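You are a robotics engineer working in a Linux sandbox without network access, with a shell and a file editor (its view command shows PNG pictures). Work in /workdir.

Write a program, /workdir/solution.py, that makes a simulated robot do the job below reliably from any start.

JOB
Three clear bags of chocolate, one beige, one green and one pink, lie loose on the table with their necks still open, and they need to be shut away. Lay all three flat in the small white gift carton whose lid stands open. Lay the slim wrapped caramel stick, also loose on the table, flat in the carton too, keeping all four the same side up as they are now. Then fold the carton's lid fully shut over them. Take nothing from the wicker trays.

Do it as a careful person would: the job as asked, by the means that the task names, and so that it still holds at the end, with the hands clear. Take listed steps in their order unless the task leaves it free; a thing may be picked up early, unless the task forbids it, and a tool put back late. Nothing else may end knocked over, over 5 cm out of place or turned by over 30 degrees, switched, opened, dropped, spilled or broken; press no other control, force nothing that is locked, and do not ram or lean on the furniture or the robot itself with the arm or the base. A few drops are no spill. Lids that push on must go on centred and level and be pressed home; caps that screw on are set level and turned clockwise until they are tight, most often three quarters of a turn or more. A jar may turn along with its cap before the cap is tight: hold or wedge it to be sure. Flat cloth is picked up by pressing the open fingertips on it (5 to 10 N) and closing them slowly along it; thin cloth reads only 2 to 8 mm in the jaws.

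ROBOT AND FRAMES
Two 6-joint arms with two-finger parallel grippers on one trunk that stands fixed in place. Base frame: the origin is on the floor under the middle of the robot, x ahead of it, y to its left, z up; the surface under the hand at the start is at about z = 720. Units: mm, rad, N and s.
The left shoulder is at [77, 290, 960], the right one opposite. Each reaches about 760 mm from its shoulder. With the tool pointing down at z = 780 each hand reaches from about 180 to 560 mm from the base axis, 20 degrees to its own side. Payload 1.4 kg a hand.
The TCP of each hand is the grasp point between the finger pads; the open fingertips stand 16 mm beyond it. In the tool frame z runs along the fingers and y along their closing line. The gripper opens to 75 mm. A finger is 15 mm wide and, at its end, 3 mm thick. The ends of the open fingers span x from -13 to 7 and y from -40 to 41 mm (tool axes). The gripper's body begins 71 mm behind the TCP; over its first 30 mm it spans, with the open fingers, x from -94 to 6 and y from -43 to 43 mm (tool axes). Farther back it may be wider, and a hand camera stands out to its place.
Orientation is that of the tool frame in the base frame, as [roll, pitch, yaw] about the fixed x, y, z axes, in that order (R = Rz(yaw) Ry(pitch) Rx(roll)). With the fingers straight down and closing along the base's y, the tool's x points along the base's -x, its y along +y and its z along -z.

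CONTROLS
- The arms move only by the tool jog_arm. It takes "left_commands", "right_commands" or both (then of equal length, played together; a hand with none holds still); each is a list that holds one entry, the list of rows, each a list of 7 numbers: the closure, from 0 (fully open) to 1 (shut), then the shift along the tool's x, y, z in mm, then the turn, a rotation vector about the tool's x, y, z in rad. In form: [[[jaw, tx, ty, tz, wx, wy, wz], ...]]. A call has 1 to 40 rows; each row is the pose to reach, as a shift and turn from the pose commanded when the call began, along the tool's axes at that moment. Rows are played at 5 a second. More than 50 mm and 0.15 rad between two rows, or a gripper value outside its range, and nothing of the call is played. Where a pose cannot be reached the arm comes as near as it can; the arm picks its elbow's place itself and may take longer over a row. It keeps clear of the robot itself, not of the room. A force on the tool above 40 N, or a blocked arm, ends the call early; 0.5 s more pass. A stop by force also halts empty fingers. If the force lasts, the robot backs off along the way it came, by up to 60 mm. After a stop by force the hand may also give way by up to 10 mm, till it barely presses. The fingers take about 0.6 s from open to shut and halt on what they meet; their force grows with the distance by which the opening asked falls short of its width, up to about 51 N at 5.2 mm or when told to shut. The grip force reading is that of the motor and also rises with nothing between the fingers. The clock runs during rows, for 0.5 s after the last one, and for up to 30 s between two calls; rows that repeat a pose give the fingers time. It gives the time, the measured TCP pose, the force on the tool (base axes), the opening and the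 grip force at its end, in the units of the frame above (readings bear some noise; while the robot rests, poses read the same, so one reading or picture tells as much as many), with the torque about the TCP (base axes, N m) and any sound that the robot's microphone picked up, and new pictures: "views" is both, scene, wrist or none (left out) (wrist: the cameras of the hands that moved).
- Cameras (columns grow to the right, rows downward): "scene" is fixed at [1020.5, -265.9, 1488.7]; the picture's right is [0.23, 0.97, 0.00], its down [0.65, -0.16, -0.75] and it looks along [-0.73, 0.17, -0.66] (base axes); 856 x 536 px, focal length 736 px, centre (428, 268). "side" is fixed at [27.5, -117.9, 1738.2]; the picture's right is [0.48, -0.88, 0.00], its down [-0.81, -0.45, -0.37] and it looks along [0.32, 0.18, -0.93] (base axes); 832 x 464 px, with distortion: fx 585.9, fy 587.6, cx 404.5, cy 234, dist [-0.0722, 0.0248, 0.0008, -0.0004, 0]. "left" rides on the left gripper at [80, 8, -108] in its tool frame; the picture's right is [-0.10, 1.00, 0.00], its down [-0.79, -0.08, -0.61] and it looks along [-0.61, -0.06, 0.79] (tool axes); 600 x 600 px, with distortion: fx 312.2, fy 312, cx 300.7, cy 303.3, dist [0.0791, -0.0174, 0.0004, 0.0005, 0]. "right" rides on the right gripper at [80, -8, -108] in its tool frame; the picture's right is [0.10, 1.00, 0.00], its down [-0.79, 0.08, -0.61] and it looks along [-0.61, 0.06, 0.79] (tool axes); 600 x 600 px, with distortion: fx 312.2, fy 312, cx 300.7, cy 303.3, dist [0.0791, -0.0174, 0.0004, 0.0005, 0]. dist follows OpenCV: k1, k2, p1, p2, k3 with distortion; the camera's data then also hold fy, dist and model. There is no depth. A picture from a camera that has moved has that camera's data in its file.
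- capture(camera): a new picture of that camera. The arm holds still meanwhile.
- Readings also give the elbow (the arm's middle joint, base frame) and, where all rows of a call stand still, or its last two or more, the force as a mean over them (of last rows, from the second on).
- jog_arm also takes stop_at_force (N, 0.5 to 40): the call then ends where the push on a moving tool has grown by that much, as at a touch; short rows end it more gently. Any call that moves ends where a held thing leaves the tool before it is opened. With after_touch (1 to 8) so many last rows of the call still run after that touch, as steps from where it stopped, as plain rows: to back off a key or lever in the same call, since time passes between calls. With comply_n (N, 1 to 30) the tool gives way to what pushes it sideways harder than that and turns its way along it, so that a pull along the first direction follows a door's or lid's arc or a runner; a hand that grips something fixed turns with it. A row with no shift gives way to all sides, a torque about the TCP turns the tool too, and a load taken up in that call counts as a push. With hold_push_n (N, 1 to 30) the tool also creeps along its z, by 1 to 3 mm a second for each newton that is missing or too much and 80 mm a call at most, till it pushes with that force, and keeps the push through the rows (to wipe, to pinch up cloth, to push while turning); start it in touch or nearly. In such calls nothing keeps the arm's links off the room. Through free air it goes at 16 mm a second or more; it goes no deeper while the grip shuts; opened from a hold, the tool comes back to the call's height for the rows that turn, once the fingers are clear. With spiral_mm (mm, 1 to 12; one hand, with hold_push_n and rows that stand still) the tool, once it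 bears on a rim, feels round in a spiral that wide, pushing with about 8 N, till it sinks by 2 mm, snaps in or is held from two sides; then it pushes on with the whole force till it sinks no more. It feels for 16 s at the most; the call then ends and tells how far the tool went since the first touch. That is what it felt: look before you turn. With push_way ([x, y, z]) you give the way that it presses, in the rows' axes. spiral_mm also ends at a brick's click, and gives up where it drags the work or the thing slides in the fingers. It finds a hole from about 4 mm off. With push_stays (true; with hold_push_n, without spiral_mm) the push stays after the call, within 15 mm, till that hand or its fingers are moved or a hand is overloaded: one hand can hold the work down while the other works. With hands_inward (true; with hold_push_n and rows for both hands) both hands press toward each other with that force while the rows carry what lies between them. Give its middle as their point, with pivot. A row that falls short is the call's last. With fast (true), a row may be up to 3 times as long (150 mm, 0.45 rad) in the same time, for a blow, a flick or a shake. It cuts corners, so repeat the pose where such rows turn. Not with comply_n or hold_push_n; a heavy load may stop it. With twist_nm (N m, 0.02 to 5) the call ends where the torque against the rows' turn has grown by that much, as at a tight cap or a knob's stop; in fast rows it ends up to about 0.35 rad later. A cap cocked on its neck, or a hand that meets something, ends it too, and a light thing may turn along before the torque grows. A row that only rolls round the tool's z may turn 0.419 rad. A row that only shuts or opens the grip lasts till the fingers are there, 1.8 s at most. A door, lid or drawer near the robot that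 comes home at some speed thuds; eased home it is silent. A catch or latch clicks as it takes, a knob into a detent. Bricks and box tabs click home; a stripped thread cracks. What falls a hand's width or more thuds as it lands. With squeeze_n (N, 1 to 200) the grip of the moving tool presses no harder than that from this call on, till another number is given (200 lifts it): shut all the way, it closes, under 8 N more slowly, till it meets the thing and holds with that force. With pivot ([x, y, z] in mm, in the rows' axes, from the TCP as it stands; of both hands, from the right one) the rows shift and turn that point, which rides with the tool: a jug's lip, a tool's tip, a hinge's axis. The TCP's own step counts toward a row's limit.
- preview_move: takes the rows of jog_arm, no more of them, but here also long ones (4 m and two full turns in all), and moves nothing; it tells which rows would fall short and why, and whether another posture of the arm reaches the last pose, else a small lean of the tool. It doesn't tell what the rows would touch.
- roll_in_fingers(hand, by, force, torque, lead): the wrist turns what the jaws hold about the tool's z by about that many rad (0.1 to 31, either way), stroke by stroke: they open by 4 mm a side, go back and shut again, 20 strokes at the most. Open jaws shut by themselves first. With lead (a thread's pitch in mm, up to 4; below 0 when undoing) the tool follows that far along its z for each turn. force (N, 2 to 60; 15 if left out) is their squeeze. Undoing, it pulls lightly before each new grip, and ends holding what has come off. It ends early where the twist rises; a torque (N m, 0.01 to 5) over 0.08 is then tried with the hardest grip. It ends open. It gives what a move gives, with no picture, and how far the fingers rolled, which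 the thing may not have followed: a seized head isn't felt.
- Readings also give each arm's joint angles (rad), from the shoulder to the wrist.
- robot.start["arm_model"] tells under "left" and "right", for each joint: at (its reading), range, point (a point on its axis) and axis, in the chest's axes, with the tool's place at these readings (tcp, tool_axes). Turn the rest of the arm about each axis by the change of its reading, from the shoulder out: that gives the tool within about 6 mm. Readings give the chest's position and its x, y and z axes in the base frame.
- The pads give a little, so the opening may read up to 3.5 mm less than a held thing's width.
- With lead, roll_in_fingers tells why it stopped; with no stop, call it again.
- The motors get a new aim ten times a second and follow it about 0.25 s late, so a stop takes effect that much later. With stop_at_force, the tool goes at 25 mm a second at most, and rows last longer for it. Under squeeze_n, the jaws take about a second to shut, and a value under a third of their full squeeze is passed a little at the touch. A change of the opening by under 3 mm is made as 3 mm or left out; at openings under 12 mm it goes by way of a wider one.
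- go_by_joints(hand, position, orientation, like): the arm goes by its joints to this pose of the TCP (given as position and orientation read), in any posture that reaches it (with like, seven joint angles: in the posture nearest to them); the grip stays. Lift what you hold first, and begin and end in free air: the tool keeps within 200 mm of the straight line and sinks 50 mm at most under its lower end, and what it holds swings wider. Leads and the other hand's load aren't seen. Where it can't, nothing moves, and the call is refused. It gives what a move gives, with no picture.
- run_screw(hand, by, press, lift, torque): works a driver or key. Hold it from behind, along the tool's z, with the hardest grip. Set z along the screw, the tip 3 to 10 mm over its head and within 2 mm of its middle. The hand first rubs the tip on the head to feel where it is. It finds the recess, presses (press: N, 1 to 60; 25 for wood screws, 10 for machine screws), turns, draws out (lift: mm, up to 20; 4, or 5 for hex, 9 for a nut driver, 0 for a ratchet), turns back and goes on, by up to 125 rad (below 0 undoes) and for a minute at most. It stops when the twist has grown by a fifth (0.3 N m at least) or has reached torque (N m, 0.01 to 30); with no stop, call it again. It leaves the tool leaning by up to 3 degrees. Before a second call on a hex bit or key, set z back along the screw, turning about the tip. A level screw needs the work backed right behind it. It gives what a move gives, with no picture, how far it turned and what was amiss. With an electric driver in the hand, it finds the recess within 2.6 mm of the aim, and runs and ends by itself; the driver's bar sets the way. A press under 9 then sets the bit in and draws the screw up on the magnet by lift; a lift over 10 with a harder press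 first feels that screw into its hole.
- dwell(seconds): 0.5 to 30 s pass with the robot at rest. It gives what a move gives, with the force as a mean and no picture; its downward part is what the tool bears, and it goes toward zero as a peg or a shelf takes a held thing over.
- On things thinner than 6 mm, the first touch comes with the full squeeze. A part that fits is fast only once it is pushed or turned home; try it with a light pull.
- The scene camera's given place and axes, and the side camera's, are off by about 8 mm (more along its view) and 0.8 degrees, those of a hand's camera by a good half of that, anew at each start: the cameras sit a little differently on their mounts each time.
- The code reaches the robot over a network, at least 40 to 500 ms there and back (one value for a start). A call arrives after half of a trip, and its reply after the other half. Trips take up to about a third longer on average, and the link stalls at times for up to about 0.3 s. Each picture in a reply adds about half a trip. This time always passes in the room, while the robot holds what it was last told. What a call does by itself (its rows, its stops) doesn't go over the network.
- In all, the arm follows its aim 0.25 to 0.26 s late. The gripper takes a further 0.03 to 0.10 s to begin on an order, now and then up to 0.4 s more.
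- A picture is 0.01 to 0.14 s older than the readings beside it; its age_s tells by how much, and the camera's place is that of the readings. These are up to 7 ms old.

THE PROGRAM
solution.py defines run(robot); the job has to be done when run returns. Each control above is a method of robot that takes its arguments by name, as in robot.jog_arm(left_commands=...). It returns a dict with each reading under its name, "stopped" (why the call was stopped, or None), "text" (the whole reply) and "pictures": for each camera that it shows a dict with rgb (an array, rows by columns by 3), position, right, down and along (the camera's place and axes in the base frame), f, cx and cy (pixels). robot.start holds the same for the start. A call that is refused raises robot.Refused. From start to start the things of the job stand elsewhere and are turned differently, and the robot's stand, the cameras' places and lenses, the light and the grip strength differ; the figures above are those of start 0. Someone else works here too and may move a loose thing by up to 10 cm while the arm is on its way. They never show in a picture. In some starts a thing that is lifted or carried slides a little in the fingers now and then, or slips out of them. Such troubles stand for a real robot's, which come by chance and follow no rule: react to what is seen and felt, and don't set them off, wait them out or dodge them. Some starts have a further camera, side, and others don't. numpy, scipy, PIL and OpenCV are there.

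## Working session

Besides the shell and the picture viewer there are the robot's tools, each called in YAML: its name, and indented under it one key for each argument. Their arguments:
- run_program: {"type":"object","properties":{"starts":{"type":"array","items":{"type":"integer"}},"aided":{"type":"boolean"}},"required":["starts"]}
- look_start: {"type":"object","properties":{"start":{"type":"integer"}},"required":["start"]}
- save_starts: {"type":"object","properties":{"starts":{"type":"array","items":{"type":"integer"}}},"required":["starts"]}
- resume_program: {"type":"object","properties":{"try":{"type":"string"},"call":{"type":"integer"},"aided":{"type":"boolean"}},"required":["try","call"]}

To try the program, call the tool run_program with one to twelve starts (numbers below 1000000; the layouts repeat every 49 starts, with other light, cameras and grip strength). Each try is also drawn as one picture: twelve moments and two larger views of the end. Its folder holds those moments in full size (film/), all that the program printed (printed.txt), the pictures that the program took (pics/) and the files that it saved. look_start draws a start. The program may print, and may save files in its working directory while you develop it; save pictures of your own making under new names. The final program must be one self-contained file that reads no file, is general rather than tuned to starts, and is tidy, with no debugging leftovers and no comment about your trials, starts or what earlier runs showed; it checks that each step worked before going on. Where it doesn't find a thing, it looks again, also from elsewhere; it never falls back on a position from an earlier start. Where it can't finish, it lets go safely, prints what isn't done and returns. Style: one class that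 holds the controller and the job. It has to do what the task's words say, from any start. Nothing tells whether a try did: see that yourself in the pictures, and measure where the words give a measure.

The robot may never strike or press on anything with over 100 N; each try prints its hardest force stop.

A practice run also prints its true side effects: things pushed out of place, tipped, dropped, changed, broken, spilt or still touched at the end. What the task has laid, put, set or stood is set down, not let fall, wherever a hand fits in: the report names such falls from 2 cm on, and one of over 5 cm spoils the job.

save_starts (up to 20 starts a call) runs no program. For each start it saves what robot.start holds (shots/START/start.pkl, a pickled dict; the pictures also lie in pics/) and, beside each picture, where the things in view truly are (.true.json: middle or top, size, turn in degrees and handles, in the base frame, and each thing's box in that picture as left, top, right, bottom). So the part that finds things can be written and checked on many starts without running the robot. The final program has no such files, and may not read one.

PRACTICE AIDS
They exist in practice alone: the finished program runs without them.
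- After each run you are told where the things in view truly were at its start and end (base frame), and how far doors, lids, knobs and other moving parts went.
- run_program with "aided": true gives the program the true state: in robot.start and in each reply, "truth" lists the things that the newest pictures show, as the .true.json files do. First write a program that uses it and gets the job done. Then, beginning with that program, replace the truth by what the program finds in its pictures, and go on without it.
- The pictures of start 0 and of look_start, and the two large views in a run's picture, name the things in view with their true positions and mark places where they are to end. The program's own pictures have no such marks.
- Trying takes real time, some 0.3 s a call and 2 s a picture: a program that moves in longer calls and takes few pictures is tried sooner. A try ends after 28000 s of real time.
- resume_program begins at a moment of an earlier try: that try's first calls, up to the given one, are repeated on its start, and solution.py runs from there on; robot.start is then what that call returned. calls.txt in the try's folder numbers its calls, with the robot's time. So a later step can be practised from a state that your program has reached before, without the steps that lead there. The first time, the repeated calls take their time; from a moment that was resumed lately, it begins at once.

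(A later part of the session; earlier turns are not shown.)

run_program:
  starts: [36,37,38,39,40,41]

```text
start 36: the program ran to its end; ended at 480 s after 214 calls; force stops 0; side effects: none; picture: runs/024_start36/film.png
truly, at the start (base frame, mm): filled almond bag middle [262.0, 50.0, 724.0], turned 178.0 degrees; gift carton top [434.0, 142.0, 722.0], turned 143.0 degrees; filled matcha bag middle [259.0, -136.0, 724.0], turned 112.0 degrees; filled strawberry bag middle [399.0, 424.0, 724.0], turned -25.0 degrees; spare caramel slim stick middle [616.0, 270.0, 723.0], turned -91.0 degrees; gift carton lid middle [367.0, 193.0, 810.0], turned to 120.1 degrees (shut 0.0, open 150.0); gift carton middle [434.0, 142.0, 739.0], turned 143.0 degrees; sponge middle [536.0, 506.0, 736.0]; blueberry name card middle [580.0, -180.0, 734.0], turned -89.0 degrees; berry cake middle [322.0, -381.0, 760.0], turned -87.0 degrees; berry cake middle [352.0, -379.0, 759.0], turned -87.0 degrees; lemon cake middle [388.0, -374.0, 762.0], turned -87.0 degrees; lemon cake middle [417.0, -371.0, 762.0], turned -87.0 degrees; lemon cake middle [446.0, -369.0, 764.0], turned -87.0 degrees
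truly, at the end (base frame, mm): filled almond bag middle [434.0, 147.0, 728.0], turned 143.0 degrees; gift carton top [437.0, 140.0, 722.0], turned 143.0 degrees; filled matcha bag middle [439.0, 143.0, 737.0], turned 143.0 degrees; filled strawberry bag middle [437.0, 142.0, 745.0], turned -38.0 degrees; spare caramel slim stick middle [439.0, 140.0, 753.0], turned -37.0 degrees; gift carton lid middle [440.0, 138.0, 759.0], turned to -0.0 degrees (shut 0.0, open 150.0); berry cake middle [322.0, -381.0, 760.0], turned -87.0 degrees; berry cake middle [352.0, -379.0, 759.0], turned -87.0 degrees; lemon cake middle [388.0, -374.0, 762.0], turned -87.0 degrees; lemon cake middle [417.0, -371.0, 762.0], turned -87.0 degrees; lemon cake middle [446.0, -369.0, 764.0], turned -87.0 degrees; pistachio cake middle [332.0, -437.0, 761.0], turned -87.0 degrees; pistachio cake middle [361.0, -435.0, 761.0], turned -88.0 degrees; white cake middle [392.0, -428.0, 762.0], turned -87.0 degrees; white cake middle [424.0, -424.0, 764.0], turned -87.0 degrees; white cake middle [455.0, -422.0, 768.0], turned -87.0 degrees
truly, parts that move: gift carton lid turns from 0 (shut) to 150 (open) degrees: 120.1 at the start, -0 to 120.8 on the way, -0 at the end; spray bottle trigger turns from 0 (shut) to 20 (open) degrees: -0 at the start, -0 to -0 on the way, -0 at the end
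Setback: the bag is not where it was seen.
The job is done.

start 37: the program ran to its end; ended at 477 s after 206 calls; force stops 0; side effects: none; picture: runs/024_start37/film.png
truly, at the start (base frame, mm): filled almond bag middle [325.0, -181.0, 724.0], turned 86.0 degrees; gift carton top [326.0, 12.0, 722.0], turned 136.0 degrees; filled matcha bag middle [497.0, -215.0, 724.0], turned 152.0 degrees; filled strawberry bag middle [297.0, 200.0, 724.0], turned -69.0 degrees; spare caramel slim stick middle [600.0, 66.0, 723.0], turned 57.0 degrees; gift carton lid middle [265.0, 70.0, 810.0], turned to 120.1 degrees (shut 0.0, open 150.0); gift carton middle [326.0, 12.0, 739.0], turned 136.0 degrees; berry cake middle [327.0, -457.0, 760.0], turned -92.0 degrees; berry cake middle [357.0, -458.0, 759.0], turned -93.0 degrees; lemon cake middle [393.0, -456.0, 762.0], turned -92.0 degrees; lemon cake middle [422.0, -455.0, 762.0], turned -93.0 degrees; lemon cake middle [452.0, -456.0, 764.0], turned -92.0 degrees; blueberry name card middle [602.0, -280.0, 734.0], turned -95.0 degrees; cake menu card middle [291.0, -501.0, 757.0], turned -93.0 degrees
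truly, at the end (base frame, mm): filled almond bag middle [323.0, 13.0, 728.0], turned 136.0 degrees; gift carton top [326.0, 12.0, 722.0], turned 136.0 degrees; filled matcha bag middle [324.0, 15.0, 737.0], turned 136.0 degrees; filled strawberry bag middle [324.0, 12.0, 745.0], turned -44.0 degrees; spare caramel slim stick middle [332.0, 16.0, 753.0], turned -43.0 degrees; gift carton lid middle [328.0, 10.0, 759.0], turned to -0.0 degrees (shut 0.0, open 150.0); berry cake middle [327.0, -457.0, 760.0], turned -92.0 degrees; berry cake middle [357.0, -458.0, 759.0], turned -93.0 degrees; lemon cake middle [393.0, -456.0, 762.0], turned -92.0 degrees; lemon cake middle [422.0, -455.0, 762.0], turned -93.0 degrees; lemon cake middle [452.0, -456.0, 764.0], turned -92.0 degrees; cake menu card middle [291.0, -501.0, 757.0], turned -93.0 degrees; pistachio cake middle [332.0, -514.0, 761.0], turned -93.0 degrees; pistachio cake middle [362.0, -515.0, 761.0], turned -93.0 degrees; white cake middle [393.0, -510.0, 762.0], turned -93.0 degrees; white cake middle [425.0, -510.0, 764.0], turned -92.0 degrees
truly, parts that move: gift carton lid turns from 0 (shut) to 150 (open) degrees: 120.1 at the start, -0 to 120.5 on the way, -0 at the end; spray bottle trigger turns from 0 (shut) to 20 (open) degrees: -0 at the start, -0 to -0 on the way, -0 at the end
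The job is done.

start 38: the program ran to its end; ended at 493 s after 213 calls; force stops 0; side effects: none; picture: runs/024_start38/film.png
truly, at the start (base frame, mm): filled almond bag middle [568.0, -146.0, 724.0], turned 115.0 degrees; gift carton top [438.0, -53.0, 722.0], turned -140.0 degrees; filled matcha bag middle [664.0, -288.0, 724.0], turned -40.0 degrees; filled strawberry bag middle [358.0, 171.0, 724.0], turned 113.0 degrees; spare caramel slim stick middle [576.0, 191.0, 723.0], turned 131.0 degrees; gift carton lid middle [373.0, -106.0, 810.0], turned to 120.1 degrees (shut 0.0, open 150.0); gift carton middle [438.0, -53.0, 739.0], turned -140.0 degrees
truly, at the end (base frame, mm): filled almond bag middle [444.0, -58.0, 737.0], turned -140.0 degrees; gift carton top [437.0, -54.0, 722.0], turned -140.0 degrees; filled matcha bag middle [440.0, -57.0, 745.0], turned -139.0 degrees; filled strawberry bag middle [437.0, -55.0, 728.0], turned 39.0 degrees; spare caramel slim stick middle [434.0, -52.0, 753.0], turned 39.0 degrees; gift carton lid middle [439.0, -52.0, 759.0], turned to -0.0 degrees (shut 0.0, open 150.0); spray bottle trigger middle [536.0, 534.0, 945.0], turned to -0.0 degrees (shut 0.0, open 20.0); sponge middle [447.0, 440.0, 736.0]; gift carton middle [437.0, -54.0, 739.0], turned -140.0 degrees; spray bottle middle [572.0, 539.0, 855.0], turned 8.0 degrees
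truly, parts that move: gift carton lid turns from 0 (shut) to 150 (open) degrees: 120.1 at the start, -0 to 120.6 on the way, -0 at the end; spray bottle trigger turns from 0 (shut) to 20 (open) degrees: -0 at the start, -0 to -0 on the way, -0 at the end
Setback: the bag is not where it was seen.
The job is done.

start 39: the program ran to its end; ended at 469 s after 206 calls; force stops 0; side effects: none; picture: runs/024_start39/film.png
truly, at the start (base frame, mm): filled almond bag middle [324.0, 12.0, 724.0], turned -77.0 degrees; gift carton top [294.0, 156.0, 722.0], turned 41.0 degrees; filled matcha bag middle [374.0, -127.0, 724.0], turned -64.0 degrees; filled strawberry bag middle [265.0, 414.0, 724.0], turned 84.0 degrees; spare caramel slim stick middle [447.0, 263.0, 723.0], turned 100.0 degrees; gift carton lid middle [358.0, 211.0, 810.0], turned to 120.1 degrees (shut 0.0, open 150.0); berry cake middle [367.0, -371.0, 760.0], turned -84.0 degrees; cake menu card middle [338.0, -419.0, 757.0], turned -84.0 degrees; berry cake middle [397.0, -367.0, 759.0], turned -84.0 degrees; pistachio cake middle [380.0, -426.0, 761.0], turned -84.0 degrees; pistachio cake middle [410.0, -423.0, 761.0], turned -85.0 degrees; lemon cake middle [433.0, -360.0, 762.0], turned -84.0 degrees; white cake middle [440.0, -414.0, 762.0], turned -84.0 degrees; lemon cake middle [461.0, -355.0, 762.0], turned -84.0 degrees; white cake middle [472.0, -408.0, 764.0], turned -84.0 degrees; dark cake middle [424.0, -474.0, 757.0], turned -83.0 degrees
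truly, at the end (base frame, mm): filled almond bag middle [293.0, 161.0, 737.0], turned 39.0 degrees; gift carton top [294.0, 156.0, 722.0], turned 41.0 degrees; filled matcha bag middle [294.0, 161.0, 728.0], turned -140.0 degrees; filled strawberry bag middle [296.0, 157.0, 745.0], turned 36.0 degrees; spare caramel slim stick middle [292.0, 162.0, 753.0], turned 38.0 degrees; gift carton lid middle [292.0, 154.0, 759.0], turned to -0.0 degrees (shut 0.0, open 150.0); berry cake middle [367.0, -371.0, 760.0], turned -84.0 degrees; berry cake middle [397.0, -367.0, 759.0], turned -84.0 degrees; lemon cake middle [433.0, -360.0, 762.0], turned -84.0 degrees; cake menu card middle [338.0, -419.0, 757.0], turned -84.0 degrees; pistachio cake middle [380.0, -426.0, 761.0], turned -84.0 degrees; lemon cake middle [461.0, -355.0, 762.0], turned -84.0 degrees; pistachio cake middle [410.0, -423.0, 761.0], turned -85.0 degrees; white cake middle [440.0, -414.0, 762.0], turned -84.0 degrees; lemon cake middle [491.0, -352.0, 764.0], turned -84.0 degrees; white cake middle [472.0, -408.0, 764.0], turned -84.0 degrees
truly, parts that move: gift carton lid turns from 0 (shut) to 150 (open) degrees: 120.1 at the start, -0 to 120.5 on the way, -0 at the end; spray bottle trigger turns from 0 (shut) to 20 (open) degrees: -0 at the start, -0 to -0 on the way, -0 at the end
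Setback: the bag is not where it was seen.
The job is done.

start 40: the program ran to its end; ended at 442 s after 197 calls; force stops 0; side effects: none; picture: runs/024_start40/film.png
truly, at the start (base frame, mm): filled almond bag middle [467.0, -121.0, 724.0], turned -85.0 degrees; gift carton top [374.0, 46.0, 722.0], turned -99.0 degrees; filled matcha bag middle [470.0, -278.0, 724.0], turned -124.0 degrees; filled strawberry bag middle [383.0, 282.0, 724.0], turned 101.0 degrees; spare caramel slim stick middle [563.0, 166.0, 723.0], turned 97.0 degrees; gift carton lid middle [360.0, -37.0, 810.0], turned to 120.1 degrees (shut 0.0, open 150.0); gift carton middle [374.0, 46.0, 739.0], turned -99.0 degrees
truly, at the end (base frame, mm): filled almond bag middle [374.0, 51.0, 745.0], turned -99.0 degrees; gift carton top [374.0, 49.0, 722.0], turned -100.0 degrees; filled matcha bag middle [369.0, 43.0, 728.0], turned -99.0 degrees; filled strawberry bag middle [375.0, 48.0, 737.0], turned 80.0 degrees; spare caramel slim stick middle [370.0, 51.0, 753.0], turned 80.0 degrees; gift carton lid middle [375.0, 53.0, 759.0], turned to -0.0 degrees (shut 0.0, open 150.0); berry cake middle [477.0, -478.0, 760.0], turned -87.0 degrees; berry cake middle [506.0, -476.0, 759.0], turned -88.0 degrees; cake menu card middle [445.0, -524.0, 757.0], turned -88.0 degrees; lemon cake middle [543.0, -471.0, 762.0], turned -88.0 degrees; pistachio cake middle [486.0, -533.0, 761.0], turned -88.0 degrees; gift carton middle [374.0, 49.0, 739.0], turned -100.0 degrees; lemon cake middle [572.0, -468.0, 762.0], turned -88.0 degrees; pistachio cake middle [516.0, -532.0, 761.0], turned -88.0 degrees; white cake middle [547.0, -525.0, 762.0], turned -88.0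 degrees; lemon cake middle [601.0, -467.0, 764.0], turned -88.0 degrees
truly, parts that move: gift carton lid turns from 0 (shut) to 150 (open) degrees: 120.1 at the start, -0 to 120.7 on the way, -0 at the end
The job is done.

start 41: the program ran to its end; ended at 517 s after 220 calls; force stops 0; side effects: none; picture: runs/024_start41/film.png
truly, at the start (base frame, mm): filled almond bag middle [312.0, -84.0, 724.0], turned 66.0 degrees; gift carton top [286.0, 64.0, 722.0], turned 67.0 degrees; filled matcha bag middle [260.0, -212.0, 724.0], turned 20.0 degrees; filled strawberry bag middle [444.0, 132.0, 724.0], turned 154.0 degrees; spare caramel slim stick middle [580.0, 105.0, 723.0], turned 45.0 degrees; gift carton lid middle [318.0, 142.0, 810.0], turned to 120.1 degrees (shut 0.0, open 150.0); gift carton middle [286.0, 64.0, 739.0], turned 67.0 degrees; sponge middle [640.0, 380.0, 736.0]; blueberry name card middle [573.0, -304.0, 734.0], turned -99.0 degrees; berry cake middle [286.0, -462.0, 760.0], turned -96.0 degrees; berry cake middle [316.0, -465.0, 759.0], turned -97.0 degrees; spray bottle trigger middle [769.0, 384.0, 945.0], turned to -0.0 degrees (shut 0.0, open 20.0); lemon cake middle [352.0, -465.0, 762.0], turned -96.0 degrees; blueberry chocolate bar middle [623.0, -314.0, 755.0], turned -103.0 degrees; lemon cake middle [381.0, -467.0, 762.0], turned -97.0 degrees; caramel name card middle [564.0, -372.0, 734.0], turned -98.0 degrees
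truly, at the end (base frame, mm): filled almond bag middle [283.0, 59.0, 737.0], turned -112.0 degrees; gift carton top [287.0, 68.0, 722.0], turned 67.0 degrees; filled matcha bag middle [285.0, 62.0, 728.0], turned -114.0 degrees; filled strawberry bag middle [284.0, 59.0, 745.0], turned 69.0 degrees; spare caramel slim stick middle [280.0, 63.0, 753.0], turned 52.0 degrees; gift carton lid middle [286.0, 64.0, 759.0], turned to -0.0 degrees (shut 0.0, open 150.0); lemon cake middle [352.0, -465.0, 762.0], turned -96.0 degrees; berry cake middle [316.0, -465.0, 759.0], turned -97.0 degrees; berry cake middle [286.0, -462.0, 760.0], turned -96.0 degrees; lemon cake middle [381.0, -467.0, 762.0], turned -97.0 degrees; lemon cake middle [411.0, -470.0, 764.0], turned -96.0 degrees; white cake middle [348.0, -519.0, 762.0], turned -97.0 degrees; pistachio cake middle [316.0, -522.0, 761.0], turned -97.0 degrees; white cake middle [380.0, -521.0, 764.0], turned -96.0 degrees; cake menu card middle [248.0, -503.0, 757.0], turned -97.0 degrees; pistachio cake middle [287.0, -518.0, 761.0], turned -97.0 degrees
truly, parts that move: gift carton lid turns from 0 (shut) to 150 (open) degrees: 120.1 at the start, -0 to 120.6 on the way, -0 at the end; spray bottle trigger turns from 0 (shut) to 20 (open) degrees: -0 at the start, -0 to -0 on the way, -0 at the end
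The job is done.
```

```bash
cd /workdir && rm -rf runs/*/pics
```

```text
(no output)
```

run_program:
  starts: [42,43,44,45]

```text
start 42: the program ran to its end; ended at 454 s after 202 calls; force stops 0; side effects: none; picture: runs/025_start42/film.png
truly, at the start (base frame, mm): filled almond bag middle [302.0, -103.0, 724.0], turned 172.0 degrees; gift carton top [333.0, 129.0, 722.0], turned -166.0 degrees; filled matcha bag middle [460.0, -126.0, 724.0], turned 9.0 degrees; filled strawberry bag middle [258.0, 277.0, 724.0], turned 88.0 degrees; spare caramel slim stick middle [526.0, 291.0, 723.0], turned -76.0 degrees; gift carton lid middle [252.0, 108.0, 810.0], turned to 120.1 degrees (shut 0.0, open 150.0); gift carton middle [333.0, 129.0, 739.0], turned -166.0 degrees; berry cake middle [366.0, -385.0, 760.0], turned -87.0 degrees; sponge middle [578.0, 503.0, 736.0]; berry cake middle [396.0, -384.0, 759.0], turned -87.0 degrees; lemon cake middle [432.0, -378.0, 762.0], turned -87.0 degrees; lemon cake middle [461.0, -375.0, 762.0], turned -87.0 degrees; cake menu card middle [335.0, -432.0, 757.0], turned -87.0 degrees; lemon cake middle [491.0, -373.0, 764.0], turned -87.0 degrees; spray bottle trigger middle [705.0, 528.0, 945.0], turned to -0.0 degrees (shut 0.0, open 20.0); blueberry name card middle [623.0, -183.0, 734.0], turned -89.0 degrees
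truly, at the end (base frame, mm): filled almond bag middle [333.0, 133.0, 728.0], turned -166.0 degrees; gift carton top [330.0, 128.0, 722.0], turned -166.0 degrees; filled matcha bag middle [335.0, 133.0, 737.0], turned 17.0 degrees; filled strawberry bag middle [333.0, 126.0, 745.0], turned 15.0 degrees; spare caramel slim stick middle [331.0, 127.0, 753.0], turned -165.0 degrees; gift carton lid middle [333.0, 128.0, 759.0], turned to -0.0 degrees (shut 0.0, open 150.0); berry cake middle [366.0, -385.0, 760.0], turned -87.0 degrees; berry cake middle [396.0, -384.0, 759.0], turned -87.0 degrees; lemon cake middle [432.0, -378.0, 762.0], turned -87.0 degrees; cake menu card middle [335.0, -432.0, 757.0], turned -87.0 degrees; lemon cake middle [461.0, -375.0, 762.0], turned -87.0 degrees; pistachio cake middle [376.0, -441.0, 761.0], turned -87.0 degrees; pistachio cake middle [406.0, -439.0, 761.0], turned -87.0 degrees; white cake middle [437.0, -432.0, 762.0], turned -87.0 degrees; lemon cake middle [491.0, -373.0, 764.0], turned -87.0 degrees; white cake middle [469.0, -428.0, 764.0], turned -87.0 degrees
truly, parts that move: gift carton lid turns from 0 (shut) to 150 (open) degrees: 120.1 at the start, -0 to 120.6 on the way, -0 at the end; spray bottle trigger turns from 0 (shut) to 20 (open) degrees: -0 at the start, -0 to -0 on the way, -0 at the end
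The job is done.

start 43: the program ran to its end; ended at 588 s after 231 calls; force stops 0; side effects: none; picture: runs/025_start43/film.png
truly, at the start (base frame, mm): filled almond bag middle [390.0, -232.0, 724.0], turned 106.0 degrees; gift carton top [343.0, -49.0, 722.0], turned -80.0 degrees; filled matcha bag middle [240.0, -242.0, 724.0], turned 9.0 degrees; filled strawberry bag middle [321.0, 173.0, 724.0], turned 39.0 degrees; spare caramel slim stick middle [540.0, 182.0, 723.0], turned -178.0 degrees; gift carton lid middle [358.0, -131.0, 810.0], turned to 120.1 degrees (shut 0.0, open 150.0); lemon cake middle [392.0, -445.0, 762.0], turned -86.0 degrees; gift carton middle [343.0, -49.0, 739.0], turned -80.0 degrees; lemon cake middle [421.0, -441.0, 762.0], turned -86.0 degrees; berry cake middle [356.0, -451.0, 759.0], turned -86.0 degrees; lemon cake middle [451.0, -438.0, 764.0], turned -86.0 degrees; berry cake middle [327.0, -453.0, 760.0], turned -86.0 degrees; white cake middle [398.0, -499.0, 762.0], turned -86.0 degrees; blueberry name card middle [580.0, -247.0, 734.0], turned -88.0 degrees; white cake middle [430.0, -494.0, 764.0], turned -86.0 degrees; white cake middle [461.0, -492.0, 768.0], turned -86.0 degrees
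truly, at the end (base frame, mm): gift carton top [343.0, -49.0, 722.0], turned -80.0 degrees; gift carton lid middle [343.0, -45.0, 759.0], turned to -0.0 degrees (shut 0.0, open 150.0); berry cake middle [327.0, -453.0, 760.0], turned -86.0 degrees; berry cake middle [356.0, -451.0, 759.0], turned -86.0 degrees; lemon cake middle [392.0, -445.0, 762.0], turned -86.0 degrees; lemon cake middle [421.0, -441.0, 762.0], turned -86.0 degrees; lemon cake middle [451.0, -438.0, 764.0], turned -86.0 degrees; cake menu card middle [296.0, -500.0, 757.0], turned -86.0 degrees; white cake middle [398.0, -499.0, 762.0], turned -86.0 degrees; pistachio cake middle [337.0, -509.0, 761.0], turned -86.0 degrees; pistachio cake middle [367.0, -506.0, 761.0], turned -86.0 degrees; white cake middle [430.0, -494.0, 764.0], turned -86.0 degrees; white cake middle [461.0, -492.0, 768.0], turned -86.0 degrees; spray bottle trigger middle [649.0, 466.0, 945.0], turned to -0.0 degrees (shut 0.0, open 20.0); sponge middle [522.0, 439.0, 736.0]; dark cake middle [380.0, -559.0, 757.0], turned -85.0 degrees
truly, parts that move: gift carton lid turns from 0 (shut) to 150 (open) degrees: 120.1 at the start, -0 to 120.6 on the way, -0 at the end; spray bottle trigger turns from 0 (shut) to 20 (open) degrees: -0 at the start, -0 to -0 on the way, -0 at the end
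Setback: the bag is not where it was seen.
Setback: the lid stands 22 degrees open.
The job is done.

start 44: the program ran to its end; ended at 443 s after 154 calls; force stops 0; side effects: none; picture: runs/025_start44/film.png
truly, at the start (base frame, mm): filled almond bag middle [377.0, -166.0, 724.0], turned 110.0 degrees; gift carton top [326.0, 48.0, 722.0], turned 137.0 degrees; filled matcha bag middle [354.0, -320.0, 724.0], turned -161.0 degrees; filled strawberry bag middle [385.0, 248.0, 724.0], turned 119.0 degrees; spare caramel slim stick middle [565.0, 221.0, 723.0], turned 53.0 degrees; gift carton lid middle [264.0, 104.0, 810.0], turned to 120.1 degrees (shut 0.0, open 150.0); gift carton middle [326.0, 48.0, 739.0], turned 137.0 degrees; blueberry name card middle [590.0, -298.0, 734.0], turned -93.0 degrees; paper cup middle [693.0, -41.0, 759.0], turned -90.0 degrees; blueberry chocolate bar middle [641.0, -302.0, 755.0], turned -97.0 degrees; berry cake middle [321.0, -483.0, 760.0], turned -90.0 degrees; lemon cake middle [387.0, -480.0, 762.0], turned -90.0 degrees; berry cake middle [350.0, -483.0, 759.0], turned -91.0 degrees; lemon cake middle [416.0, -479.0, 762.0], turned -91.0 degrees; caramel name card middle [588.0, -366.0, 734.0], turned -93.0 degrees; sponge middle [587.0, 390.0, 736.0]
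truly, at the end (base frame, mm): filled almond bag middle [324.0, 48.0, 728.0], turned 137.0 degrees; gift carton top [326.0, 48.0, 722.0], turned 137.0 degrees; filled matcha bag middle [354.0, -320.0, 724.0], turned -161.0 degrees; filled strawberry bag middle [385.0, 248.0, 724.0], turned 119.0 degrees; spare caramel slim stick middle [565.0, 221.0, 723.0], turned 53.0 degrees; gift carton lid middle [264.0, 105.0, 810.0], turned to 120.4 degrees (shut 0.0, open 150.0); berry cake middle [321.0, -483.0, 760.0], turned -90.0 degrees; berry cake middle [350.0, -483.0, 759.0], turned -91.0 degrees; lemon cake middle [387.0, -480.0, 762.0], turned -90.0 degrees; lemon cake middle [416.0, -479.0, 762.0], turned -91.0 degrees; lemon cake middle [446.0, -478.0, 764.0], turned -91.0 degrees; cake menu card middle [287.0, -528.0, 757.0], turned -91.0 degrees; pistachio cake middle [327.0, -540.0, 761.0], turned -91.0 degrees; white cake middle [388.0, -534.0, 762.0], turned -91.0 degrees; pistachio cake middle [357.0, -540.0, 761.0], turned -91.0 degrees; white cake middle [420.0, -533.0, 764.0], turned -91.0 degrees
truly, parts that move: gift carton lid turns from 0 (shut) to 150 (open) degrees: 120.1 at the start, 120.1 to 120.4 on the way, 120.4 at the end; spray bottle trigger turns from 0 (shut) to 20 (open) degrees: -0 at the start, -0 to -0 on the way, -0 at the end
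Setback: the right arm was stopped: stopped in row 6 (right hand): the held thing left the tool; the commanded pose is now the measured one.
Setback: the bag is not where it was seen.
Setback: the bag is not where it was seen.
Setback: the bag is not where it was seen.
Setback: the bag is not where it was seen.
Setback: the bag is not where it was seen.
Setback: the bag is not where it was seen.
Setback: the bag is not where it was seen.
Not done: laying the second bag in, laying the third bag in, laying the caramel stick in, shutting the lid.

start 45: the program ran to its end; ended at 393 s after 153 calls; force stops 0; side effects: none; picture: runs/025_start45/film.png
truly, at the start (base frame, mm): filled almond bag middle [430.0, -119.0, 724.0], turned 20.0 degrees; gift carton top [350.0, 51.0, 722.0], turned 65.0 degrees; filled matcha bag middle [292.0, -238.0, 724.0], turned -129.0 degrees; filled strawberry bag middle [195.0, 166.0, 724.0], turned 0.0 degrees; spare caramel slim stick middle [664.0, 162.0, 723.0], turned 45.0 degrees; gift carton lid middle [386.0, 127.0, 810.0], turned to 120.1 degrees (shut 0.0, open 150.0); gift carton middle [350.0, 51.0, 739.0], turned 65.0 degrees; berry cake middle [350.0, -412.0, 760.0], turned -85.0 degrees; berry cake middle [379.0, -409.0, 759.0], turned -85.0 degrees; lemon cake middle [415.0, -402.0, 762.0], turned -85.0 degrees; lemon cake middle [444.0, -398.0, 762.0], turned -85.0 degrees; lemon cake middle [474.0, -395.0, 764.0], turned -85.0 degrees; cake menu card middle [320.0, -459.0, 757.0], turned -85.0 degrees; sponge middle [530.0, 483.0, 736.0]; blueberry name card middle [600.0, -201.0, 734.0], turned -87.0 degrees; pistachio cake middle [362.0, -467.0, 761.0], turned -85.0 degrees
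truly, at the end (base frame, mm): filled almond bag middle [383.0, 33.0, 728.0], turned 65.0 degrees; gift carton top [384.0, 35.0, 722.0], turned 65.0 degrees; filled matcha bag middle [381.0, 34.0, 737.0], turned -115.0 degrees; filled strawberry bag middle [195.0, 166.0, 724.0], turned 0.0 degrees; spare caramel slim stick middle [664.0, 162.0, 723.0], turned 45.0 degrees; gift carton lid middle [420.0, 111.0, 809.0], turned to 120.6 degrees (shut 0.0, open 150.0); berry cake middle [350.0, -412.0, 760.0], turned -85.0 degrees; berry cake middle [379.0, -409.0, 759.0], turned -85.0 degrees; lemon cake middle [415.0, -402.0, 762.0], turned -85.0 degrees; lemon cake middle [444.0, -398.0, 762.0], turned -85.0 degrees; cake menu card middle [320.0, -459.0, 757.0], turned -85.0 degrees; lemon cake middle [474.0, -395.0, 764.0], turned -85.0 degrees; pistachio cake middle [362.0, -467.0, 761.0], turned -85.0 degrees; pistachio cake middle [391.0, -464.0, 761.0], turned -85.0 degrees; white cake middle [422.0, -456.0, 762.0], turned -85.0 degrees; white cake middle [454.0, -451.0, 764.0], turned -85.0 degrees
truly, parts that move: gift carton lid turns from 0 (shut) to 150 (open) degrees: 120.1 at the start, 120.1 to 120.6 on the way, 120.6 at the end; spray bottle trigger turns from 0 (shut) to 20 (open) degrees: -0 at the start, -0 to -0 on the way, -0 at the end
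Setback: no grip brings the bag to the carton.
Setback: no grip brings the bag to the carton.
Setback: no grip brings the bag to the carton.
Setback: no grip brings the bag to the carton.
Setback: no grip brings the bag to the carton.
Setback: no grip brings the bag to the carton.
Setback: no grip brings the bag to the carton.
Not done: laying the third bag in, laying the caramel stick in, shutting the lid.
```

run_program:
  starts: [46,47,48]

```text
start 46: the program ran to its end; ended at 589 s after 235 calls; force stops 0; side effects: none; picture: runs/026_start46/film.png
truly, at the start (base frame, mm): filled almond bag middle [548.0, -62.0, 724.0], turned 7.0 degrees; gift carton top [368.0, -17.0, 722.0], turned 151.0 degrees; filled matcha bag middle [369.0, -237.0, 724.0], turned 89.0 degrees; filled strawberry bag middle [356.0, 221.0, 724.0], turned 57.0 degrees; spare caramel slim stick middle [599.0, 154.0, 723.0], turned -34.0 degrees; gift carton lid middle [295.0, 23.0, 810.0], turned to 120.1 degrees (shut 0.0, open 150.0); gift carton middle [368.0, -17.0, 739.0], turned 151.0 degrees; berry cake middle [410.0, -422.0, 760.0], turned -89.0 degrees
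truly, at the end (base frame, mm): filled almond bag middle [371.0, -10.0, 745.0], turned -29.0 degrees; gift carton top [369.0, -17.0, 722.0], turned 151.0 degrees; filled matcha bag middle [370.0, -22.0, 728.0], turned 153.0 degrees; filled strawberry bag middle [370.0, -14.0, 737.0], turned -29.0 degrees; spare caramel slim stick middle [371.0, -13.0, 753.0], turned -37.0 degrees; gift carton lid middle [372.0, -19.0, 759.0], turned to -0.0 degrees (shut 0.0, open 150.0); berry cake middle [410.0, -422.0, 760.0], turned -89.0 degrees; berry cake middle [439.0, -421.0, 759.0], turned -90.0 degrees; cake menu card middle [376.0, -467.0, 757.0], turned -90.0 degrees; lemon cake middle [476.0, -417.0, 762.0], turned -89.0 degrees; pistachio cake middle [417.0, -478.0, 761.0], turned -90.0 degrees; lemon cake middle [505.0, -415.0, 762.0], turned -90.0 degrees; pistachio cake middle [447.0, -478.0, 761.0], turned -90.0 degrees; white cake middle [478.0, -472.0, 762.0], turned -90.0 degrees; lemon cake middle [535.0, -415.0, 764.0], turned -90.0 degrees; white cake middle [510.0, -469.0, 764.0], turned -90.0 degrees
truly, parts that move: gift carton lid turns from 0 (shut) to 150 (open) degrees: 120.1 at the start, -0 to 120.9 on the way, -0 at the end
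Setback: the right arm was stopped: stopped in row 1 (right hand): the held thing left the tool; the commanded pose is now the measured one.
The job is done.

start 47: the program ran to its end; ended at 454 s after 200 calls; force stops 0; side effects: none; picture: runs/026_start47/film.png
truly, at the start (base frame, mm): filled almond bag middle [471.0, -9.0, 724.0], turned -151.0 degrees; gift carton top [297.0, 104.0, 722.0], turned 102.0 degrees; filled matcha bag middle [273.0, -183.0, 724.0], turned -68.0 degrees; filled strawberry bag middle [447.0, 358.0, 724.0], turned 161.0 degrees; spare caramel slim stick middle [633.0, 270.0, 723.0], turned -123.0 degrees; gift carton lid middle [279.0, 186.0, 810.0], turned to 120.1 degrees (shut 0.0, open 150.0); berry cake middle [294.0, -429.0, 760.0], turned -90.0 degrees; berry cake middle [324.0, -429.0, 759.0], turned -91.0 degrees; lemon cake middle [360.0, -426.0, 762.0], turned -90.0 degrees; lemon cake middle [389.0, -424.0, 762.0], turned -91.0 degrees; pistachio cake middle [301.0, -486.0, 761.0], turned -91.0 degrees; pistachio cake middle [330.0, -486.0, 761.0], turned -91.0 degrees; cake menu card middle [260.0, -474.0, 757.0], turned -91.0 degrees; white cake middle [362.0, -480.0, 762.0], turned -91.0 degrees; lemon cake middle [419.0, -424.0, 764.0], turned -90.0 degrees; white cake middle [394.0, -478.0, 764.0], turned -90.0 degrees
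truly, at the end (base frame, mm): filled almond bag middle [292.0, 102.0, 728.0], turned 102.0 degrees; gift carton top [297.0, 104.0, 722.0], turned 102.0 degrees; filled matcha bag middle [296.0, 101.0, 745.0], turned -78.0 degrees; filled strawberry bag middle [297.0, 102.0, 737.0], turned -78.0 degrees; spare caramel slim stick middle [293.0, 101.0, 753.0], turned 102.0 degrees; gift carton lid middle [297.0, 100.0, 759.0], turned to -0.0 degrees (shut 0.0, open 150.0); lemon cake middle [360.0, -426.0, 762.0], turned -90.0 degrees; berry cake middle [324.0, -429.0, 759.0], turned -91.0 degrees; lemon cake middle [389.0, -424.0, 762.0], turned -91.0 degrees; berry cake middle [294.0, -429.0, 760.0], turned -90.0 degrees; lemon cake middle [419.0, -424.0, 764.0], turned -90.0 degrees; white cake middle [362.0, -480.0, 762.0], turned -91.0 degrees; pistachio cake middle [330.0, -486.0, 761.0], turned -91.0 degrees; pistachio cake middle [301.0, -486.0, 761.0], turned -91.0 degrees; cake menu card middle [260.0, -474.0, 757.0], turned -91.0 degrees; white cake middle [425.0, -478.0, 768.0], turned -90.0 degrees
truly, parts that move: gift carton lid turns from 0 (shut) to 150 (open) degrees: 120.1 at the start, -0 to 120.5 on the way, -0 at the end; spray bottle trigger turns from 0 (shut) to 20 (open) degrees: -0 at the start, -0 to -0 on the way, -0 at the end
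The job is done.

start 48: the program ran to its end; ended at 453 s after 206 calls; force stops 0; side effects: none; picture: runs/026_start48/film.png
truly, at the start (base frame, mm): filled almond bag middle [270.0, -167.0, 724.0], turned -80.0 degrees; gift carton top [491.0, 39.0, 722.0], turned 76.0 degrees; filled matcha bag middle [376.0, -255.0, 724.0], turned -83.0 degrees; filled strawberry bag middle [331.0, 291.0, 724.0], turned 70.0 degrees; spare caramel slim stick middle [453.0, 268.0, 723.0], turned -160.0 degrees; gift carton lid middle [511.0, 120.0, 810.0], turned to 120.1 degrees (shut 0.0, open 150.0); gift carton middle [491.0, 39.0, 739.0], turned 76.0 degrees; berry cake middle [349.0, -376.0, 760.0], turned -83.0 degrees; berry cake middle [379.0, -373.0, 759.0], turned -84.0 degrees; lemon cake middle [415.0, -365.0, 762.0], turned -83.0 degrees; lemon cake middle [443.0, -360.0, 762.0], turned -84.0 degrees; lemon cake middle [473.0, -356.0, 764.0], turned -84.0 degrees; sponge middle [508.0, 523.0, 736.0]; cake menu card middle [321.0, -425.0, 757.0], turned -84.0 degrees; blueberry name card middle [594.0, -159.0, 734.0], turned -86.0 degrees; pistachio cake middle [363.0, -431.0, 761.0], turned -84.0 degrees
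truly, at the end (base frame, mm): filled almond bag middle [495.0, 33.0, 737.0], turned 79.0 degrees; gift carton top [491.0, 38.0, 722.0], turned 76.0 degrees; filled matcha bag middle [491.0, 32.0, 745.0], turned -102.0 degrees; filled strawberry bag middle [503.0, 33.0, 728.0], turned 77.0 degrees; spare caramel slim stick middle [501.0, 30.0, 753.0], turned -101.0 degrees; gift carton lid middle [490.0, 35.0, 759.0], turned to -0.0 degrees (shut 0.0, open 150.0); berry cake middle [352.0, -404.0, 760.0], turned -83.0 degrees; berry cake middle [382.0, -400.0, 759.0], turned -83.0 degrees; lemon cake middle [417.0, -391.0, 762.0], turned -83.0 degrees; lemon cake middle [445.0, -386.0, 762.0], turned -83.0 degrees; lemon cake middle [475.0, -382.0, 763.0], turned -83.0 degrees; pistachio cake middle [365.0, -458.0, 760.0], turned -83.0 degrees; cake menu card middle [330.0, -453.0, 751.0], turned -82.0 degrees; pistachio cake middle [395.0, -454.0, 761.0], turned -83.0 degrees; white cake middle [425.0, -445.0, 762.0], turned -83.0 degrees; white cake middle [457.0, -438.0, 764.0], turned -83.0 degrees
truly, parts that move: gift carton lid turns from 0 (shut) to 150 (open) degrees: 120.1 at the start, -0 to 120.6 on the way, -0 at the end; spray bottle trigger turns from 0 (shut) to 20 (open) degrees: -0 at the start, -0 to -0 on the way, -0 at the end
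The job is done.
```

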